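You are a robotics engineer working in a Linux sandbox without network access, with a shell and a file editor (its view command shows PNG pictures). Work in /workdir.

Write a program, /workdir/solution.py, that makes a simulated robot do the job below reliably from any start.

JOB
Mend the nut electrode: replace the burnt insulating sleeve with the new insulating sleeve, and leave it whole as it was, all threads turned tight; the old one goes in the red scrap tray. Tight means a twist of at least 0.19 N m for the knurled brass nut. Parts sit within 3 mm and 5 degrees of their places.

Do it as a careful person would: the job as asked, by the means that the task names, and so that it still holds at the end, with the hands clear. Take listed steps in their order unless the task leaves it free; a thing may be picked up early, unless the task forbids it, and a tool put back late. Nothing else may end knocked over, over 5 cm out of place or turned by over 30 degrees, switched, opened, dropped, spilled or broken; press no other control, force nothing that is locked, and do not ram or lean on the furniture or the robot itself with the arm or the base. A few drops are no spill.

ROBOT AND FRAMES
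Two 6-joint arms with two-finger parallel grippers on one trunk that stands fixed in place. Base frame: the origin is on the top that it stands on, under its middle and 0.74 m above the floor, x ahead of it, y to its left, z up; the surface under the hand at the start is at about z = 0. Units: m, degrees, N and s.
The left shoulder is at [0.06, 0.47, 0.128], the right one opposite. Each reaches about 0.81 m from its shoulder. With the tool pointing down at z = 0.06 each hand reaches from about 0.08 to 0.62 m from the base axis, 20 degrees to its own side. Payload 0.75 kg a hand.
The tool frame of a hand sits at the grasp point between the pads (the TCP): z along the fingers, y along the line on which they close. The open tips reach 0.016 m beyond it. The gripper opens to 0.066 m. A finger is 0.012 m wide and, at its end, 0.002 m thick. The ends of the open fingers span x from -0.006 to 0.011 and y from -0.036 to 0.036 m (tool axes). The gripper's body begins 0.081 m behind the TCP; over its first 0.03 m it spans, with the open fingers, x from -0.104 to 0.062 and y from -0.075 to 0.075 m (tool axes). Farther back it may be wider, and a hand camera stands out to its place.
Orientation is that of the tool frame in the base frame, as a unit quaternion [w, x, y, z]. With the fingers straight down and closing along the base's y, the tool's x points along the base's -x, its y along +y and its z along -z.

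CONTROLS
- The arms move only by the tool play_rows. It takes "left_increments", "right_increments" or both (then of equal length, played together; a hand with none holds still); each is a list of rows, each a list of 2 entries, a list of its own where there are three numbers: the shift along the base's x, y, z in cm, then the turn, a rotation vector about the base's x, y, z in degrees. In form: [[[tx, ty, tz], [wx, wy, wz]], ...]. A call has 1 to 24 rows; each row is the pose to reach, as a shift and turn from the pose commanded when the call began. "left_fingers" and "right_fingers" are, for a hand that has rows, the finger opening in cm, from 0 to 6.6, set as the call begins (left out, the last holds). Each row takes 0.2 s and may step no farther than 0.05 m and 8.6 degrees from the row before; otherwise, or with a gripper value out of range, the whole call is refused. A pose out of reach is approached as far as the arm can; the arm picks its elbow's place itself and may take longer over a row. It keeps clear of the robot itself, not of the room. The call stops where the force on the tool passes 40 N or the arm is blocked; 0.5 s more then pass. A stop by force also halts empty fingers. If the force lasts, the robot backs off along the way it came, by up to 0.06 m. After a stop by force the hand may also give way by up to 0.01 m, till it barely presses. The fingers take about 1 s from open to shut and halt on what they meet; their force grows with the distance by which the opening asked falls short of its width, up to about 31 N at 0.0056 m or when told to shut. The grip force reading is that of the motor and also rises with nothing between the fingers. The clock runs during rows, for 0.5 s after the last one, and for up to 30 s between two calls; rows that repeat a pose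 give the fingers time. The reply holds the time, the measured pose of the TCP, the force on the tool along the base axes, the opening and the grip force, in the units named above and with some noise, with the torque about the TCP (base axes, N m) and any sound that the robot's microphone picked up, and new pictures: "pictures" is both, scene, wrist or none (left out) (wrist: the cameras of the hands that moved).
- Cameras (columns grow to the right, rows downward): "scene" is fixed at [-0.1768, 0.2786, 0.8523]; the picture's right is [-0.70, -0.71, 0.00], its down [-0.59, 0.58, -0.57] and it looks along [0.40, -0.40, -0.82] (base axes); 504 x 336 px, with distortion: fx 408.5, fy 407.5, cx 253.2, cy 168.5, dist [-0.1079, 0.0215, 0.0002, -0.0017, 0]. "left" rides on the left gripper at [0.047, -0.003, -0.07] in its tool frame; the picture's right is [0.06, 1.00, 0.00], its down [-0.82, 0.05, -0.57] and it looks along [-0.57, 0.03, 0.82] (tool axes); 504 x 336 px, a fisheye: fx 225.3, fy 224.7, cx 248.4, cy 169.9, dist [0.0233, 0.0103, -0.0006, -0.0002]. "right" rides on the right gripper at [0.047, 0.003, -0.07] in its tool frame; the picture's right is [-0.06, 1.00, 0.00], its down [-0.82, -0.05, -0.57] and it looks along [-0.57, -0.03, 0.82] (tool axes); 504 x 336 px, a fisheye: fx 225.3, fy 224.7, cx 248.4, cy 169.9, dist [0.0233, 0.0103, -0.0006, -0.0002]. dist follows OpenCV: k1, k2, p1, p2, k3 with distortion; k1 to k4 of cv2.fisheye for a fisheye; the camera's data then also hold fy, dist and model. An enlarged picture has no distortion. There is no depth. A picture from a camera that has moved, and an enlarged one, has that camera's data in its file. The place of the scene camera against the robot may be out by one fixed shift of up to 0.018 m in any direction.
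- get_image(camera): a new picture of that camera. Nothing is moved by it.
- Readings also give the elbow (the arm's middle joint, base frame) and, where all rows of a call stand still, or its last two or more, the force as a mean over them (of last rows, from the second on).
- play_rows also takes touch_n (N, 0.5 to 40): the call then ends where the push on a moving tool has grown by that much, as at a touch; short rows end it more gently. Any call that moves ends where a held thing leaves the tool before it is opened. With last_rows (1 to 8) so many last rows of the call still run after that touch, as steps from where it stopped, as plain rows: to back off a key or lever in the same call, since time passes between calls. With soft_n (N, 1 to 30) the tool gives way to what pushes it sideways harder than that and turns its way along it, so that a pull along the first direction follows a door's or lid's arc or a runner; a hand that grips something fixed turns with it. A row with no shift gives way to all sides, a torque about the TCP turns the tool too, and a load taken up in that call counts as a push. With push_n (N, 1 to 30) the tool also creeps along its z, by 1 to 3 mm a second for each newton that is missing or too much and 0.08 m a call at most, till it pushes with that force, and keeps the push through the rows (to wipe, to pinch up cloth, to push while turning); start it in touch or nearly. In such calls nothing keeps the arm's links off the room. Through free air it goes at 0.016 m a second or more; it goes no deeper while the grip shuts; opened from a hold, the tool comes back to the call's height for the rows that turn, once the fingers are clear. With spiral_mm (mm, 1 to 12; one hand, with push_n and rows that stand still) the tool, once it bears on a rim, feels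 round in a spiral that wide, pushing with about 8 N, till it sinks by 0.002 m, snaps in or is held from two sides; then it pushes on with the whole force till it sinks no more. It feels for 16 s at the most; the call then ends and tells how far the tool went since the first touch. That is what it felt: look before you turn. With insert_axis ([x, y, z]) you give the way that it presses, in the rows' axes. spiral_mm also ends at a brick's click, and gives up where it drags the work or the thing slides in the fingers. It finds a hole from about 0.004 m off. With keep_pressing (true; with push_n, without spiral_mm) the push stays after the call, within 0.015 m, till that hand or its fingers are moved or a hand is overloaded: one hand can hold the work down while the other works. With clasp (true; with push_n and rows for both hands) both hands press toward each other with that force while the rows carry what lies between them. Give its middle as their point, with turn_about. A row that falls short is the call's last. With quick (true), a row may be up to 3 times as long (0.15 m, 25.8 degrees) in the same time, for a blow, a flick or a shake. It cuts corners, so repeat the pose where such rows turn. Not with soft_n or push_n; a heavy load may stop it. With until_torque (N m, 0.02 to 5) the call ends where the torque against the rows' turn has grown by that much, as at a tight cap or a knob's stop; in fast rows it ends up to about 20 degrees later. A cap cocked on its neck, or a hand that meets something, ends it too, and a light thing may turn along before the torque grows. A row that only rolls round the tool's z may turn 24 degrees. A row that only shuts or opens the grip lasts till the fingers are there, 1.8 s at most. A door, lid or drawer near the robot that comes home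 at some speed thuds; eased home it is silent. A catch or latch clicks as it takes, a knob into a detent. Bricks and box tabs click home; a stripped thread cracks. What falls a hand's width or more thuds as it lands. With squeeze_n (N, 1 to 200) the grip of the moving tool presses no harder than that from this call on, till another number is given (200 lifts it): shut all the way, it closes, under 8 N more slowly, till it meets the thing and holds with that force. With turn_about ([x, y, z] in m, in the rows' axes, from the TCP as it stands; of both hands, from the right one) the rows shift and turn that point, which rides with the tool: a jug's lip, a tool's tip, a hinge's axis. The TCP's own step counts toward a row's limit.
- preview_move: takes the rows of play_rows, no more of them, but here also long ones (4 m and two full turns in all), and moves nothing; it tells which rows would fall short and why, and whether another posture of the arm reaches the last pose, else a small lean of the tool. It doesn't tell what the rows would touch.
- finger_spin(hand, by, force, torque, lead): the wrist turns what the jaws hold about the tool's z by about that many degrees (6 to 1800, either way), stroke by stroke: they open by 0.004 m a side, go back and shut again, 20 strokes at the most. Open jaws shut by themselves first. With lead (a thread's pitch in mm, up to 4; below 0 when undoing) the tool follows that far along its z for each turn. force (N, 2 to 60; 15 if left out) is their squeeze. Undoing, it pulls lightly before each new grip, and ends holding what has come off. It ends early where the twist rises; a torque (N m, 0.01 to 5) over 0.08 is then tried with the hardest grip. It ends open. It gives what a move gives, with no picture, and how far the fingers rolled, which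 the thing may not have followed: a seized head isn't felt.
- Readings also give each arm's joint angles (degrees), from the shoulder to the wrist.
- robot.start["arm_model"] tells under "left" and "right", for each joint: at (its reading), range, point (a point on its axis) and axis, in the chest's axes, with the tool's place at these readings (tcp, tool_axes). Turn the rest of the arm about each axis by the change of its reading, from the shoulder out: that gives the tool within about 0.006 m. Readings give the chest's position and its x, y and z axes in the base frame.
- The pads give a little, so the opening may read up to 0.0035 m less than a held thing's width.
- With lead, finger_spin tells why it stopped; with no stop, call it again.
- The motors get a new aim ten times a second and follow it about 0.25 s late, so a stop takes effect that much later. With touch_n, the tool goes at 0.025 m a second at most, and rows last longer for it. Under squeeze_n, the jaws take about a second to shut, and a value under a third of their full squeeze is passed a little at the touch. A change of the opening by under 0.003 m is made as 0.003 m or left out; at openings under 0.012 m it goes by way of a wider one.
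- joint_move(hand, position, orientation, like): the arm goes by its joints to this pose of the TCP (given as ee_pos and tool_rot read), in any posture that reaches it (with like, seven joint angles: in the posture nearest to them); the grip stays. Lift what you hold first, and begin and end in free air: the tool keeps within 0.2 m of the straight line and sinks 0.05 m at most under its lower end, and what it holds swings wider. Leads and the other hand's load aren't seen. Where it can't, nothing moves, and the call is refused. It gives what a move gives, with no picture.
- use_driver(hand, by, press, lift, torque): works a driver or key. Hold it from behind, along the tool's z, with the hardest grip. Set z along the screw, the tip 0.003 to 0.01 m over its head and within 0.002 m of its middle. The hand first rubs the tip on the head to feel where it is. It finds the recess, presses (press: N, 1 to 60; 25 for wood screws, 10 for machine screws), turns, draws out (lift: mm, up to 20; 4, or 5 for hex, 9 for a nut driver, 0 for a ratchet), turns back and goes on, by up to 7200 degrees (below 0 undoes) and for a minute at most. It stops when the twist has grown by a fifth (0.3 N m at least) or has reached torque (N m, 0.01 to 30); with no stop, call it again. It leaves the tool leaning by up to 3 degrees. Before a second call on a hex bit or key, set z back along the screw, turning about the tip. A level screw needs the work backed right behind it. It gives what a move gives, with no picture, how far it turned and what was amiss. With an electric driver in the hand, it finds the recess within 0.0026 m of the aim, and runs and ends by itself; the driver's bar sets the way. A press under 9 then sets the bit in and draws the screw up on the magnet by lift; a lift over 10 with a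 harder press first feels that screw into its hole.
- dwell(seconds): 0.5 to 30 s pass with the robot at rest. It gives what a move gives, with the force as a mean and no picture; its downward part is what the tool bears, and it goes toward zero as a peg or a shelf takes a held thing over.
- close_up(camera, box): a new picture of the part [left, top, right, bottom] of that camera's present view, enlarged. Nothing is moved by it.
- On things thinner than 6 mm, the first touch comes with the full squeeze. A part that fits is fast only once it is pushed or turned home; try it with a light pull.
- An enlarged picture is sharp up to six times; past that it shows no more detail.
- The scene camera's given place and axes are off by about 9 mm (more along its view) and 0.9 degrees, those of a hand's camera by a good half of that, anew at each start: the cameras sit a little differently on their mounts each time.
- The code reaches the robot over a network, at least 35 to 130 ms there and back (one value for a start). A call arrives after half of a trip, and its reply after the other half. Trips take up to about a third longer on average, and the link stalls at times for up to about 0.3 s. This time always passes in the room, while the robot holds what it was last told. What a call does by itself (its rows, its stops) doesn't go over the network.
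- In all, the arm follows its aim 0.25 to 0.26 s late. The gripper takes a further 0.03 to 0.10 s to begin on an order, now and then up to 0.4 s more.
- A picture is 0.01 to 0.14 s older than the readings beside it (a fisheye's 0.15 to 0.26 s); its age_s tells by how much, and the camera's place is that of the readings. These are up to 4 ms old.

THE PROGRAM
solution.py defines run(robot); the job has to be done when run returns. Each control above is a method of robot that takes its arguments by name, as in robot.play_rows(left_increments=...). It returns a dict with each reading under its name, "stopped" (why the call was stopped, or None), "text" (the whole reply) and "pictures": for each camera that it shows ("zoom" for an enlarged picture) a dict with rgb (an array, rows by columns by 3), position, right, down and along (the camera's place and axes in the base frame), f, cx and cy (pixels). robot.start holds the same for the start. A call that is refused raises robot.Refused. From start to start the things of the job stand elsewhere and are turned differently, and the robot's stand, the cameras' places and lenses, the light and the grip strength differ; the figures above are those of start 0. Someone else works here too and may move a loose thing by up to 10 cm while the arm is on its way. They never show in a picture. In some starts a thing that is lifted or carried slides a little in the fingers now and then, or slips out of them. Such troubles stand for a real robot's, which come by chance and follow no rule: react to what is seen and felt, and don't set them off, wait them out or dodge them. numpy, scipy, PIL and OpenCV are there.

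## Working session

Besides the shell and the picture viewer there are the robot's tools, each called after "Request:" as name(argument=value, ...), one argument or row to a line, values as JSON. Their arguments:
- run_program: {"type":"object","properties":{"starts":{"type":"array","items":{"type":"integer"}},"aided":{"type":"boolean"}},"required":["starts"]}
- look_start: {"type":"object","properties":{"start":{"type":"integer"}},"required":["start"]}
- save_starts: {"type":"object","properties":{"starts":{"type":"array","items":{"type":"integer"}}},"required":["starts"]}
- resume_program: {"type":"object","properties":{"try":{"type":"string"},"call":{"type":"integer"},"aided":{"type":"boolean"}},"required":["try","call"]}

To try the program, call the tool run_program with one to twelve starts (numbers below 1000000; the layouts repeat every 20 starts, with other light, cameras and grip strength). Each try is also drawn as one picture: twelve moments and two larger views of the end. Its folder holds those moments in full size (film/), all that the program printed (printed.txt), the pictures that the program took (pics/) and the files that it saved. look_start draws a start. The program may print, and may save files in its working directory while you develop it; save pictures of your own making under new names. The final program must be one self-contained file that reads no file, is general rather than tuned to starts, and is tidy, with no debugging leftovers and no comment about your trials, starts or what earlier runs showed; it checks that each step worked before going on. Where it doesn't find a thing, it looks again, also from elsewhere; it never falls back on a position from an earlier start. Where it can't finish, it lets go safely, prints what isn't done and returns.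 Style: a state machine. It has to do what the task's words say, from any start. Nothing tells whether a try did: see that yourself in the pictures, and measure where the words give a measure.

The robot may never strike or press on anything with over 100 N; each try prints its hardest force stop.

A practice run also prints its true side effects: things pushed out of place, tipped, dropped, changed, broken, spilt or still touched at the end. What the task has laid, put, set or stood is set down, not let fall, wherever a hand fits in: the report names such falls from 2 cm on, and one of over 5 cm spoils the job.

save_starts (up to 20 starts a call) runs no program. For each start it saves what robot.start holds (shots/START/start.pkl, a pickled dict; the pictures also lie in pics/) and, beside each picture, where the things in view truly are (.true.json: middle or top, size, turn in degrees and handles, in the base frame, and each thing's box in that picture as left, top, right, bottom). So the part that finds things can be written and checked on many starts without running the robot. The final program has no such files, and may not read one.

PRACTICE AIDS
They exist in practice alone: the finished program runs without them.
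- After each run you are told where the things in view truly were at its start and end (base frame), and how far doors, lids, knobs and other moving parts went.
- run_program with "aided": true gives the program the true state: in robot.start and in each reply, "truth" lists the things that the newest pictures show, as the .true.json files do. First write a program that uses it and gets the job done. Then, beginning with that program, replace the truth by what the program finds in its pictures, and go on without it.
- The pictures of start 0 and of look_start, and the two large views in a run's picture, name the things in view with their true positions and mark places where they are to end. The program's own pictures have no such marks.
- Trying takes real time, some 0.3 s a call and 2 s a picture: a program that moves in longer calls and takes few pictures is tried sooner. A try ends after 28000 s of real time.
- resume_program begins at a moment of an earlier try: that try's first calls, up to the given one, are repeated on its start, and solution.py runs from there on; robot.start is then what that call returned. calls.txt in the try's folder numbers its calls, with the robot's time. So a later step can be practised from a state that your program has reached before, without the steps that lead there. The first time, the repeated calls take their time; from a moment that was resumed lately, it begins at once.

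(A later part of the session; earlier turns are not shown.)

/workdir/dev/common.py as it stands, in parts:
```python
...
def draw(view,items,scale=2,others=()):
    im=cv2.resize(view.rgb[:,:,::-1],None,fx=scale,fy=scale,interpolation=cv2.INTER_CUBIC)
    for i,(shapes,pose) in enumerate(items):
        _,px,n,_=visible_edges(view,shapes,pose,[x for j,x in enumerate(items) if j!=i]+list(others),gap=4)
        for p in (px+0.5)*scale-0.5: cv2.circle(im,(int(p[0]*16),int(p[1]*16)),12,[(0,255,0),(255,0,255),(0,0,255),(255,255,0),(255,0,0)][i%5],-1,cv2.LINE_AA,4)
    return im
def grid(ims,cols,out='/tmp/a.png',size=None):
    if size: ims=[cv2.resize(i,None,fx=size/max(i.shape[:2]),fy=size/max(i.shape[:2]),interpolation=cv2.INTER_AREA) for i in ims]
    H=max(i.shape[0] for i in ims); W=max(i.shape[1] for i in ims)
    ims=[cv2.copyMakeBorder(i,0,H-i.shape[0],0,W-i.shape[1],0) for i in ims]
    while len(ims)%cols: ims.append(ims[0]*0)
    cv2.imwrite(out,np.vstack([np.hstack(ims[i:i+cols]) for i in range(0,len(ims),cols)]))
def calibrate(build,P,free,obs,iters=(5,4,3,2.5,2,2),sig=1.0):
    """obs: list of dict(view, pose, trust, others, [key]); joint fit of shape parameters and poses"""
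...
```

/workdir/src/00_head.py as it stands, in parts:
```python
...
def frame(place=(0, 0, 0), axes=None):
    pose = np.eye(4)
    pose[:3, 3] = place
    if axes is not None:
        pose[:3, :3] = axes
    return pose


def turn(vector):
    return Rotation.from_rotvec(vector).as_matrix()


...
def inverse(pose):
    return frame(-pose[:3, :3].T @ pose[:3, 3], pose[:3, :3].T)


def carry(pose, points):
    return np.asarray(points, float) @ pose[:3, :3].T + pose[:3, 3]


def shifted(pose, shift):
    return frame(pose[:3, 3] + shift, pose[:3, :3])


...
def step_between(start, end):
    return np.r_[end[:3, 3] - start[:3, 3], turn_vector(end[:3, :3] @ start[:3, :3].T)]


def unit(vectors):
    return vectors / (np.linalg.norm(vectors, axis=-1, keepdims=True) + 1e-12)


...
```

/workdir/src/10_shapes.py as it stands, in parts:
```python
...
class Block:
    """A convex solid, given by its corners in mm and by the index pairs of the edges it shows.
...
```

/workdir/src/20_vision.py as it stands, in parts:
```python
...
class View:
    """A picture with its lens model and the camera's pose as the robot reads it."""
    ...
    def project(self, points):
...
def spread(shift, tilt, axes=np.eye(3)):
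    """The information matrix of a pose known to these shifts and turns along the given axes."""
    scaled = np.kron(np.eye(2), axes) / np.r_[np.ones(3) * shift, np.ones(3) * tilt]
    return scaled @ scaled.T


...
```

View /tmp/a.png

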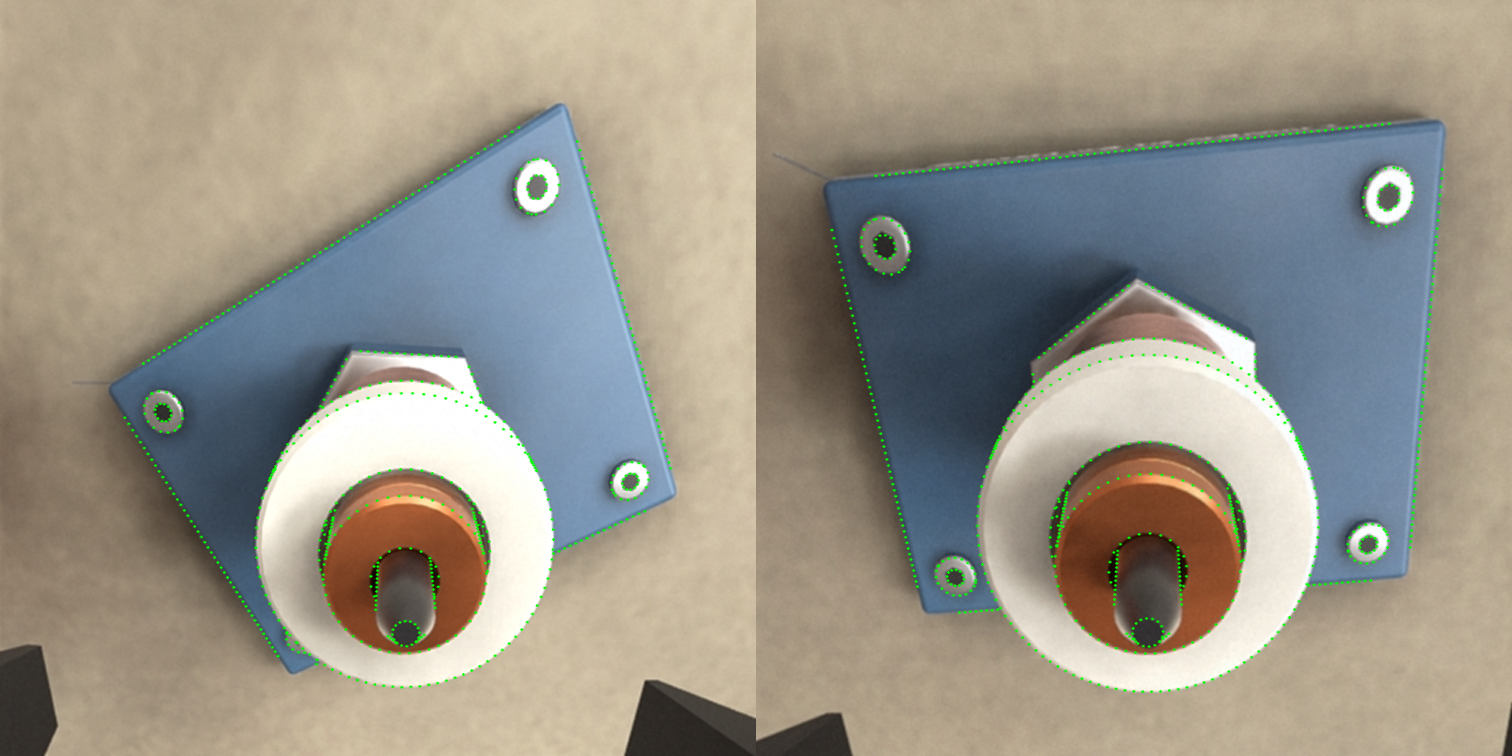

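```bash
cd /workdir; cat > dev/c2.py <<'EOF'
exec(open('/workdir/dev/common.py').read())
from scipy.optimize import least_squares
L=pickle.load(open('runs/004_start8/log.pkl','rb')); S=L[0][2]
O=pickle.load(open('/tmp/o.pkl','rb'))
idx=[0,1,3,4,5,6]
def fk(h,q):
    m=S['arm_model'][h]; T=frame(S['chest position'])
    for j,a in zip(idx,q):
        R=turn(unit(np.array(m['axis'][j]))*(a-m['at'][j])*DEG); p=np.array(m['point'][j]); T=T@frame(p-R@p,R)
    return T@frame(m['tcp'],np.array(m['tool_axes']).T)
for h in ('left','right'):
    D=[o for o in O if o[1]==h and o[0] not in (31,51,88,59)]
    def tool(o):
        r=L[o[0]-1][2]; q=r[h+'_tool_rot']; return frame(r[h+'_ee_pos'],Rotation.from_quat(q[1:]+q[:1]).as_matrix())
    print('fk err',np.abs([step_between(fk(h,np.array(o[2])[idx]),tool(o))*[1000,1000,1000,57,57,57] for o in D]).max(0))
    print('mount',carry(inverse(tool(D[0])),D[0][3][:3,3]))
    def res(x):
        out=[]
        for o in D:
            q=np.array(o[2])[idx]
            C=fk(h,q+x[:6])@inverse(fk(h,q))@o[3]@frame(x[6:9]*MM,turn(x[9:12]*DEG))
            out.append(step_between(shifted(C,np.r_[x[12:14],0]*MM),o[4])*[1000,1000,1000,57,57,57])
        return np.array(out)
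    f=lambda x:np.r_[(res(x)/[0.2,0.2,0.2,0.07,0.07,0.07]).ravel(),x[:6]/3,x[6:9]/4,x[9:12]/0.4,x[12:]/0.3]
    x=least_squares(f,np.zeros(14)).x
    print(h,x); print(res(x).std(0),np.abs(res(x)).max(0))
    print((fk(h,np.array(D[5][2])[idx]+x[:6])[:3,3]-fk(h,np.array(D[5][2])[idx])[:3,3])*1000)
ims=[]
for i,(n,k,r,c) in enumerate(L):
    if k.get('tag')=='fing' and i<75:
        p=list(r['pictures'].values())[0]; 
        if n=='play_rows': print(i,r['left_gripper_width'])
        if i in(63,64,67,68,70,72): ims.append(p['rgb'][:,:,::-1].copy())
ims=[np.uint8((i/255.)**0.6*255) for i in ims]
grid(ims,3)
EOF
python3 dev/c2.py
```

```text
fk err [0.627 0.51  0.784 0.127 0.123 0.147]
mount [ 0.047 -0.002 -0.07 ]
left [ 0.543 -0.064 -0.105 -0.384 -1.339  0.21   4.121 -2.908  4.027 -0.178  0.132  0.068 -0.519 -0.288]
[0.186 0.172 0.187 0.042 0.033 0.039] [0.614 0.514 0.721 0.12  0.128 0.169]
[-1.09  -5.839  1.003]
fk err [0.401 0.51  0.595 0.118 0.08  0.145]
mount [ 0.048  0.004 -0.07 ]
right [ 1.167  0.122 -0.51  -2.687 -0.763  1.575 -2.22  -2.234 -2.961 -0.005 -0.393 -0.189 -0.11  -0.283]
[0.1   0.262 0.536 0.033 0.029 0.063] [0.163 0.666 1.502 0.062 0.065 0.127]
[0.136 4.4   1.462]
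63 0.0661
65 0.05
67 0.0301
69 0.0149
71 0.0
```

View /tmp/a.png

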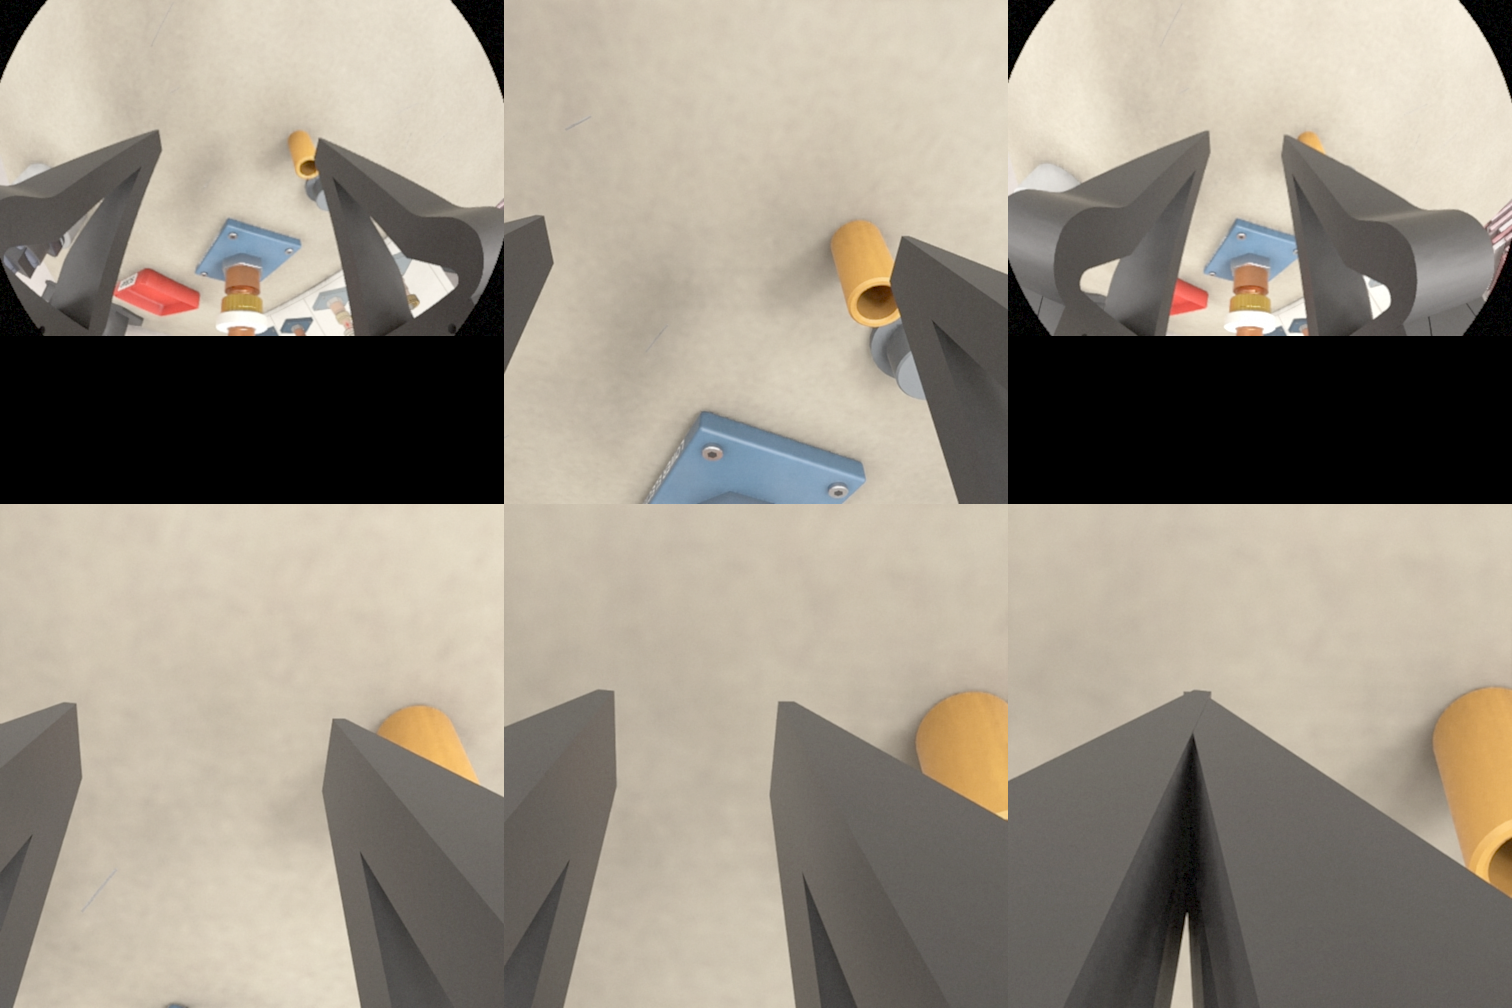

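```bash
cd /workdir; cat > dev/c3.py <<'EOF'
exec(open('/workdir/dev/common.py').read())
P=dict(ax=9,ay=-1,az=15,bx=-4,by=-1,bz=15,cy=1,c2x=14,c2y=24,b2x=-9,b2y=4,a2y=3)
def build(P,o):
    w=o['w']*500; out=[]
    for s in (1,-1):
        c=np.array([(P['ax'],P['ay'],P['az']),(P['bx'],P['by'],P['bz']),(P['ax'],P['cy'],P['az']),(P['c2x'],P['c2y'],-22),(P['b2x'],P['b2y'],-22),(P['c2x'],P['a2y'],-22),(P['bx'],P['cy'],P['bz']),(P['b2x'],P['c2y']-2,-22)])
        c[:,1]=(c[:,1]+w)*s
        out.append(Block(c,[(0,1),(0,2),(2,3),(1,4)]))
    return out
obs=[]
M={('004_start8','left'):[4.121,-2.908,4.027,-0.178,0.132,0.068],('004_start8','right'):[-2.22,-2.234,-2.961,-0.005,-0.393,-0.189]}
# first guess by triangulating hand-picked corners
L=pickle.load(open('runs/004_start8/log.pkl','rb'))
def tool(r,h):
    q=r[h+'_tool_rot']; return frame(r[h+'_ee_pos'],Rotation.from_quat(q[1:]+q[:1]).as_matrix())
def mount(L,i,h,run):
    m=np.array(M.get((run,h),np.zeros(6))); return inverse(tool(L[i-1][2],h))@View(L[i][2]['pictures']['zoom']).pose@frame(m[:3]*MM,turn(m[3:]*DEG))
from scipy.optimize import least_squares
picks={'A':[(64,1,903-504,237),(64,-1,544-504,216),(68,1,333,719-504),(68,-1,76,703-504),(70,1,779-504,702-504),(70,-1,613-504,691-504)],
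 'B':[(64,1,892-504,283),(64,-1,553-504,263),(68,1,323,792-504),(68,-1,81,777-504),(70,1,770-504,796-504),(70,-1,616-504,785-504)]}
for k,pp in picks.items():
    def f(x):
        r=[]
        for i,s,u,v in pp:
            V=View(L[i][2]['pictures']['zoom']); w=L[i-1][2]['left_gripper_width']*500
            r+=list(V.project(carry(inverse(mount(L,i,'left','004_start8')),np.array([x[0],(x[1]+w)*s,x[2]])*MM))[0]-[u,v])
        return r
    x=least_squares(f,[0,0,15]); print(k,x.x,np.round(x.fun,1))
    for n,val in zip('xyz',x.x): P[k.lower()+n]=val
P['cy']=P['ay']+1.8
P.update(c2x=P['ax']+5,b2x=P['bx']-5,c2y=23,b2y=3,a2y=3)
for run in ('004_start8','004_start1'):
    L=pickle.load(open(f'runs/{run}/log.pkl','rb'))
    for i,(n,k,r,c) in enumerate(L):
        if n=='close_up' and k['tag']=='fing':
            h=k['camera']; w=L[i-1][2][h+'_gripper_width']
            if w<0.005: continue
            g=inverse(mount(L,i,h,run)); v=View(r['pictures']['zoom'])
            obs.append(dict(view=v,pose=g,w=w,run=run,h=h,trust=spread(0.0002,0.05*DEG)))
obs=[o for o in obs if o['run']=='004_start8']
def show():
    grid([np.uint8((draw(o['view'],[(build(P,o),o['pose'])],1)/255.)**0.6*255) for o in obs[1:4]+obs[5:8]],3)
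P=calibrate(build,P,['c2x','c2y','b2x','b2y'],obs,iters=(30,30,20,20,12,12,8,5),sig=5)
P=calibrate(build,P,[k for k in P if k!='a2y'],obs,iters=(8,5,4,3,2.5,2,2),sig=3)
for o in obs: print(o['h'],o['w'],step_between(o['guess'],o['pose'])*[1000,1000,1000,57,57,57],o['support'])
show()
EOF
python3 dev/c3.py
```

```text
A [ 9.314  0.03  16.484] [ 1.2 -2.1  1.  -0.6  3.8 -4.2  2.3 -2.   2.1  2.3  3.   4.3]
B [-0.167 -0.113 15.673] [ 0.5 -2.8  0.3 -0.   3.1 -4.7  2.2 -1.8  1.5  1.8  1.9  5. ]
reach 30 support 0.100 min 0.004
reach 30 support 0.135 min 0.043
reach 20 support 0.211 min 0.077
reach 20 support 0.382 min 0.228
reach 12 support 0.426 min 0.219
reach 12 support 0.519 min 0.287
reach 8 support 0.535 min 0.295
reach 5 support 0.595 min 0.333
{'c2x': (12.84, 1.52), 'c2y': (23.77, 2.83), 'b2x': (-15.38, 0.41), 'b2y': (3.81, 0.12)}
reach 8 support 0.629 min 0.306
reach 5 support 0.761 min 0.374
reach 4 support 0.847 min 0.374
reach 3 support 0.882 min 0.381
reach 2.5 support 0.886 min 0.369
reach 2 support 0.886 min 0.376
reach 2 support 0.884 min 0.349
{'ax': (8.68, 0.13), 'ay': (-0.02, 0.04), 'az': (16.43, 0.23), 'bx': (-1.23, 0.12), 'by': (-0.06, 0.03), 'bz': (16.36, 0.17), 'cy': (1.52, 0.08), 'c2x': (15.27, 0.46), 'c2y': (20.71, 0.93), 'b2x': (-15.3, 0.22), 'b2y': (3.89, 0.07)}
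left 0.0661 [-0.32  -0.497 -0.213 -0.006 -0.017 -0.005] 0.9767441860465116
left 0.05 [-0.358 -0.348 -0.382 -0.001 -0.02  -0.01 ] 1.0
left 0.0301 [-0.37  -0.262  0.115 -0.014 -0.011 -0.015] 0.9166666666666666
left 0.0149 [-0.168 -0.844 -0.342  0.004 -0.016 -0.043] 0.8755760368663594
right 0.0661 [ 0.605 -0.076 -0.037  0.006  0.017  0.   ] 0.348993288590604
right 0.05 [0.766 0.745 0.036 0.002 0.017 0.015] 0.9621621621621622
right 0.0301 [ 0.447  0.502  0.579  0.003  0.033 -0.007] 1.0
right 0.0149 [0.631 0.608 0.086 0.016 0.021 0.008] 0.99581589958159
```

View /tmp/a.png

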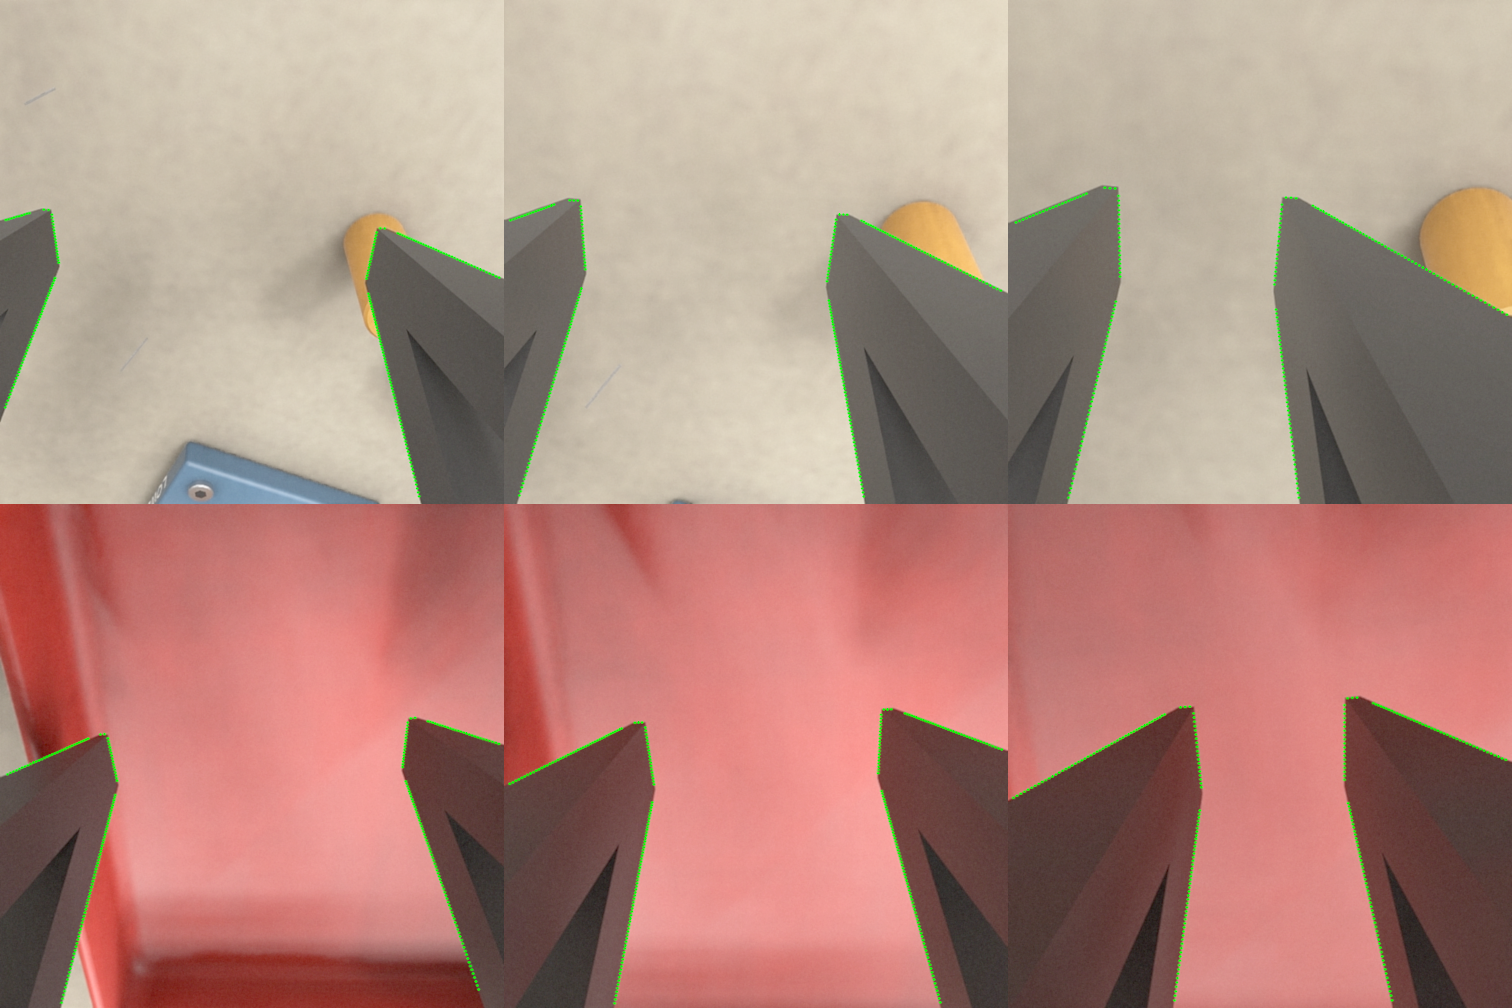

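```bash
cd /workdir; cat > src/30_chain.py <<'EOF'

# ---------------------------------------------------------------- kinematics

def read_pose(reading, side):
    w, x, y, z = reading[side + "_tool_rot"]
    return frame(reading[side + "_ee_pos"], Rotation.from_quat([x, y, z, w]).as_matrix())


class Chain:
    """The six moving joints of one arm, in radians."""

    def __init__(self, start, side):
        model = start["arm_model"][side]
        self.moving = [i for i, (low, high) in enumerate(model["range"]) if high > low]
        chest = frame(start["chest position"], np.array(start["chest axes"]).T)
        self.zero = np.array(model["at"])[self.moving] * DEG
        self.limits = np.array(model["range"])[self.moving] * DEG
        self.points = carry(chest, np.array(model["point"])[self.moving])
        self.axes = unit(np.array(model["axis"])[self.moving]) @ chest[:3, :3].T
        u, _, v = np.linalg.svd(np.array(model["tool_axes"]).T)
        self.tool = chest @ frame(model["tcp"], u @ v)
        self.shoulder = self.points[1]

    def forward(self, joints):
        """The tool's pose and its Jacobian."""
        rotations = Rotation.from_rotvec(self.axes * (joints - self.zero)[:, None]).as_matrix()
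        pose, points, axes = np.eye(4), [], []
        for rotation, point, axis in zip(rotations, self.points, self.axes):
            points.append(carry(pose, point))
            axes.append(pose[:3, :3] @ axis)
            pose = pose @ frame(point - rotation @ point, rotation)
        pose = pose @ self.tool
        return pose, np.c_[np.cross(axes, pose[:3, 3] - np.array(points)), axes].T

    def pose(self, joints):
        return self.forward(joints)[0]

    def solve(self, pose, joints):
        """The joints near the given ones that put the tool there, or None."""
        for _ in range(60):
            here, jacobian = self.forward(joints)
            error = step_between(here, pose)
            if np.abs(error).max() < 1e-6:
                return joints
            step = np.linalg.solve(jacobian.T @ jacobian + 1e-6 * np.eye(6), jacobian.T @ error)
            joints = joints + step / max(1.0, np.abs(step).max() / 0.4)
            joints[2] = max(joints[2], self.limits[2, 0])
        return None

EOF
cat > dev/c4.py <<'EOF'
exec(open('/workdir/dev/common.py').read())
np.set_printoptions(precision=2, suppress=True, linewidth=170,floatmode='fixed',sign=' ')
for run,h,rg in (('003_start8','left',range(2,78)),('004_start8','left',range(2,21))):
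    L=pickle.load(open(f'runs/{run}/log.pkl','rb')); ch=Chain(L[0][2],h); qp=ch.zero
    for i in rg:
        n,k,r,c=L[i]
        if n!='play_rows': continue
        q=ch.solve(read_pose(r,h),ch.zero); qc=ch.solve(frame(*c[h]),q)
        if i<9 or i>54 or run[2]=='4' or i%3==0: print(i,'dq',(q-qp)/DEG,'lag',(qc-q)/DEG, r[h+'_wrist_force'])
        qp=q
EOF
python3 dev/c4.py
```

```text
2 dq [ 16.63  18.60 -17.94  -0.18  -1.49  16.88] lag [ 0.11  0.11 -0.34  0.18 -0.19  0.15] [-3.8, 8.0, -2.9]
3 dq [ -0.03  -0.02  12.77   0.05 -11.97   0.22] lag [ 0.15 -1.04  0.34  0.13 -0.49 -0.09] [3.4, -8.2, 2.7]
6 dq [ 0.01 -0.06  0.07  0.00 -0.00  0.01] lag [ 0.13 -0.98  0.28  0.13 -0.49 -0.10] [2.7, -5.4, 1.1]
8 dq [ 0.00  0.00  0.00  0.00  0.00  0.00] lag [ 0.13 -0.98  0.28  0.13 -0.49 -0.10] [1.1, -0.7, 1.0]
9 dq [ 0.04 -0.14  0.56 -0.10 -0.46  0.05] lag [-0.01 -0.75 -0.43  0.23  0.03 -0.25] [2.8, -8.0, 1.2]
12 dq [-0.01  0.01 -0.05 -0.00  0.04 -0.01] lag [-0.31 -0.36 -1.05  0.19  0.38 -0.55] [-0.7, -0.4, -0.6]
15 dq [-0.00 -0.02  0.00 -0.00  0.02 -0.00] lag [-0.50 -0.09 -1.35  0.24  0.30 -0.74] [-1.3, 3.1, -2.1]
18 dq [-0.01  0.01 -0.05 -0.00  0.04 -0.01] lag [-0.22 -0.21 -0.85  0.20  0.02 -0.46] [-0.7, 1.0, -1.3]
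21 dq [ 0.05 -0.02  0.02 -0.10 -0.05  0.05] lag [ 0.07 -0.46 -0.42  0.26 -0.01 -0.17] [3.1, -6.0, 0.5]
24 dq [ 0.11 -0.04  0.10  0.00 -0.06  0.11] lag [ 0.08 -0.64 -0.32  0.25  0.07 -0.16] [3.5, -6.1, 0.7]
27 dq [ 0.06 -0.00 -0.01  0.00  0.02  0.06] lag [ 0.22 -0.83 -0.17  0.25  0.12 -0.02] [3.4, -7.2, 0.8]
30 dq [ 0.01 -0.03  0.03  0.00 -0.00  0.01] lag [-0.08 -0.64 -0.53  0.24  0.28 -0.32] [1.4, -4.9, -1.1]
33 dq [-0.01  0.01 -0.03 -0.00  0.02 -0.01] lag [-0.34 -0.77 -0.26  0.23 -0.12 -0.58] [2.5, -5.8, 1.1]
36 dq [-0.03 -0.13  0.12 -0.00  0.01 -0.03] lag [-0.42 -1.09  0.13  0.23 -0.19 -0.66] [3.3, -7.9, 1.6]
39 dq [-0.14 -0.29  0.66 -0.00 -0.37 -0.14] lag [-0.39 -0.92 -0.22  0.19  0.10 -0.63] [2.2, -7.4, 1.1]
42 dq [ 0.02  0.01 -0.05 -0.04  0.15  0.02] lag [-0.34 -0.42 -0.94  0.23  0.21 -0.58] [-0.4, -0.1, -2.3]
45 dq [ 0.01  0.06 -0.52 -0.02  0.21  0.01] lag [-0.19  0.20 -1.32  0.20  0.34 -0.43] [-1.8, 6.3, -2.1]
48 dq [ 0.01  0.04 -0.09  0.00  0.04  0.01] lag [-0.09  0.82 -1.76  0.28  0.56 -0.33] [-3.1, 5.6, -2.3]
51 dq [-0.00  0.17 -0.36  0.00  0.18 -0.00] lag [ 0.07  0.63 -1.40  0.22  0.24 -0.16] [-1.9, 7.1, -2.0]
54 dq [-0.00  0.05 -0.12 -0.02 -0.18 -0.00] lag [ 0.01 -0.02 -0.36  0.24  0.11 -0.23] [1.4, -3.3, 1.8]
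55 dq [-0.00  0.00  0.02 -0.00 -0.02  0.00] lag [-0.03 -0.24 -0.03  0.24 -0.00 -0.27] [1.0, -2.9, 1.8]
56 dq [-0.00 -0.06  0.48  0.02 -0.16 -0.00] lag [-0.08 -0.40 -0.16  0.22  0.02 -0.31] [2.7, -5.6, 1.9]
57 dq [-0.00 -0.02  0.03 -0.00 -0.01 -0.00] lag [-0.07 -0.38 -0.37  0.22  0.23 -0.31] [2.3, -4.4, 0.6]
58 dq [ 0.03  0.05 -0.05 -0.03  0.37  0.04] lag [-0.11 -0.44 -0.50  0.25  0.04 -0.34] [0.5, -0.5, -1.1]
59 dq [ 0.02 -0.02 -0.00 -0.04  0.13  0.02] lag [-0.13 -0.42 -0.68  0.29  0.10 -0.37] [0.2, -0.3, -0.7]
60 dq [-0.03  0.05 -0.13  0.02  0.34 -0.03] lag [-0.10 -0.47 -0.73  0.27 -0.05 -0.34] [-1.5, 2.0, -2.7]
61 dq [ 0.00 -0.05  0.05  0.00  0.00  0.00] lag [-0.10 -0.42 -0.97  0.27  0.14 -0.34] [-0.6, 0.7, -1.2]
62 dq [ 0.00 -0.00 -0.05  0.00  0.06 -0.00] lag [-0.10 -0.42 -1.10  0.27  0.27 -0.34] [0.1, -0.1, -1.8]
63 dq [ 0.01 -0.06  0.03  0.06  0.18  0.01] lag [-0.11 -0.36 -1.32  0.21  0.28 -0.35] [-1.3, 1.9, -3.0]
64 dq [-0.05  0.01 -0.22 -0.00  0.21 -0.05] lag [-0.07 -0.37 -1.29  0.21  0.25 -0.30] [-1.4, 3.5, -2.6]
65 dq [-0.00  0.05 -0.14 -0.00  0.09 -0.00] lag [-0.07 -0.41 -0.96  0.21 -0.03 -0.30] [0.0, 2.2, -2.8]
66 dq [-0.01 -0.07  0.07  0.04 -0.11 -0.01] lag [-0.05 -0.35 -0.84  0.17 -0.11 -0.28] [0.0, 1.4, -1.3]
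67 dq [ 0.06 -0.03 -0.02 -0.08 -0.36  0.06] lag [-0.11 -0.32 -0.63  0.25  0.06 -0.35] [2.5, -4.2, 0.6]
68 dq [ 0.02  0.01 -0.00 -0.06 -0.16  0.02] lag [-0.13 -0.33 -0.44  0.31  0.03 -0.36] [1.3, -5.8, 0.8]
69 dq [ 0.01 -0.02  0.28  0.00 -0.26  0.01] lag [-0.13 -0.30 -0.54  0.31  0.10 -0.37] [2.7, -6.4, 1.3]
70 dq [-0.00  0.00  0.02 -0.00 -0.02  0.00] lag [-0.13 -0.30 -0.38  0.31 -0.07 -0.37] [1.2, -3.1, 0.1]
71 dq [-0.01 -0.05  0.42  0.04 -0.48 -0.01] lag [-0.12 -0.24 -0.62  0.26  0.23 -0.36] [3.3, -6.7, 1.6]
72 dq [ 0.01 -0.01  0.03  0.00 -0.02  0.01] lag [-0.13 -0.23 -0.47  0.26  0.06 -0.37] [0.5, -0.8, -0.2]
73 dq [-0.01 -0.06  0.10 -0.02 -0.29 -0.01] lag [-0.12 -0.16 -0.39  0.28  0.17 -0.36] [1.9, -5.4, 2.4]
74 dq [-0.01 -0.03  0.30 -0.00 -0.27 -0.01] lag [-0.11 -0.12 -0.51  0.28  0.25 -0.35] [2.2, -4.9, 2.6]
75 dq [-0.03  0.04  0.18  0.06 -0.07 -0.03] lag [-0.07 -0.15 -0.51  0.22  0.14 -0.31] [2.2, -5.6, 1.3]
76 dq [ 0.04 -0.05  0.13 -0.11 -0.12  0.04] lag [-0.11 -0.09 -0.47  0.33  0.07 -0.36] [1.2, -2.8, 0.2]
77 dq [-0.04  0.04 -0.06  0.11  0.07 -0.05] lag [-0.07 -0.14 -0.58  0.22  0.19 -0.31] [1.7, -1.9, 0.2]
2 dq [ 17.06  16.83  -5.43  -1.03 -11.89  47.36] lag [-0.32  0.65 -1.23  1.03 -0.20 -0.34] [-3.2, 6.9, -1.2]
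4 dq [ -0.02   0.32  -0.50   0.56  -0.65 -29.81] lag [-0.30  0.35 -0.76  0.47  0.48 -0.53] [2.4, -3.9, 2.2]
6 dq [ -0.05  -0.08   0.23   0.59  -0.24 -30.41] lag [-0.24  0.45 -1.02 -0.14  0.75 -0.11] [0.2, -1.5, 0.9]
8 dq [ -0.26   0.13  -0.10   0.41   0.73 -30.03] lag [ 0.03  0.32 -0.92 -0.58  0.03 -0.06] [-2.0, 4.8, -2.6]
10 dq [ -0.17   0.23  -0.41   0.40   0.56 -30.10] lag [ 0.21  0.08 -0.50 -1.00 -0.53  0.05] [-1.6, 3.4, -0.8]
12 dq [ -0.09   0.31  -0.50   0.20   0.68 -29.98] lag [ 0.31 -0.25  0.02 -1.22 -1.24  0.04] [-3.3, 7.5, -2.8]
14 dq [  0.02   0.82  -1.41  -0.49   1.29 -29.60] lag [ 0.29 -1.09  1.46 -0.74 -2.56 -0.36] [-2.1, 5.3, -0.8]
16 dq [-0.07 -0.07  5.30  0.28 -6.50 81.89] lag [ 0.35 -0.83 -0.31 -0.98  0.28  0.74] [3.6, -7.6, 1.1]
18 dq [-0.01  0.04 -8.98  0.03  9.61  0.15] lag [ 0.35 -0.60 -1.34 -1.01  0.40  0.58] [-1.7, 2.3, -3.8]
20 dq [  0.04   2.25 -15.43  -0.08  12.16  -0.02] lag [ 0.31  0.36 -1.07 -0.93  0.19  0.60] [-3.5, 8.9, -5.3]
```

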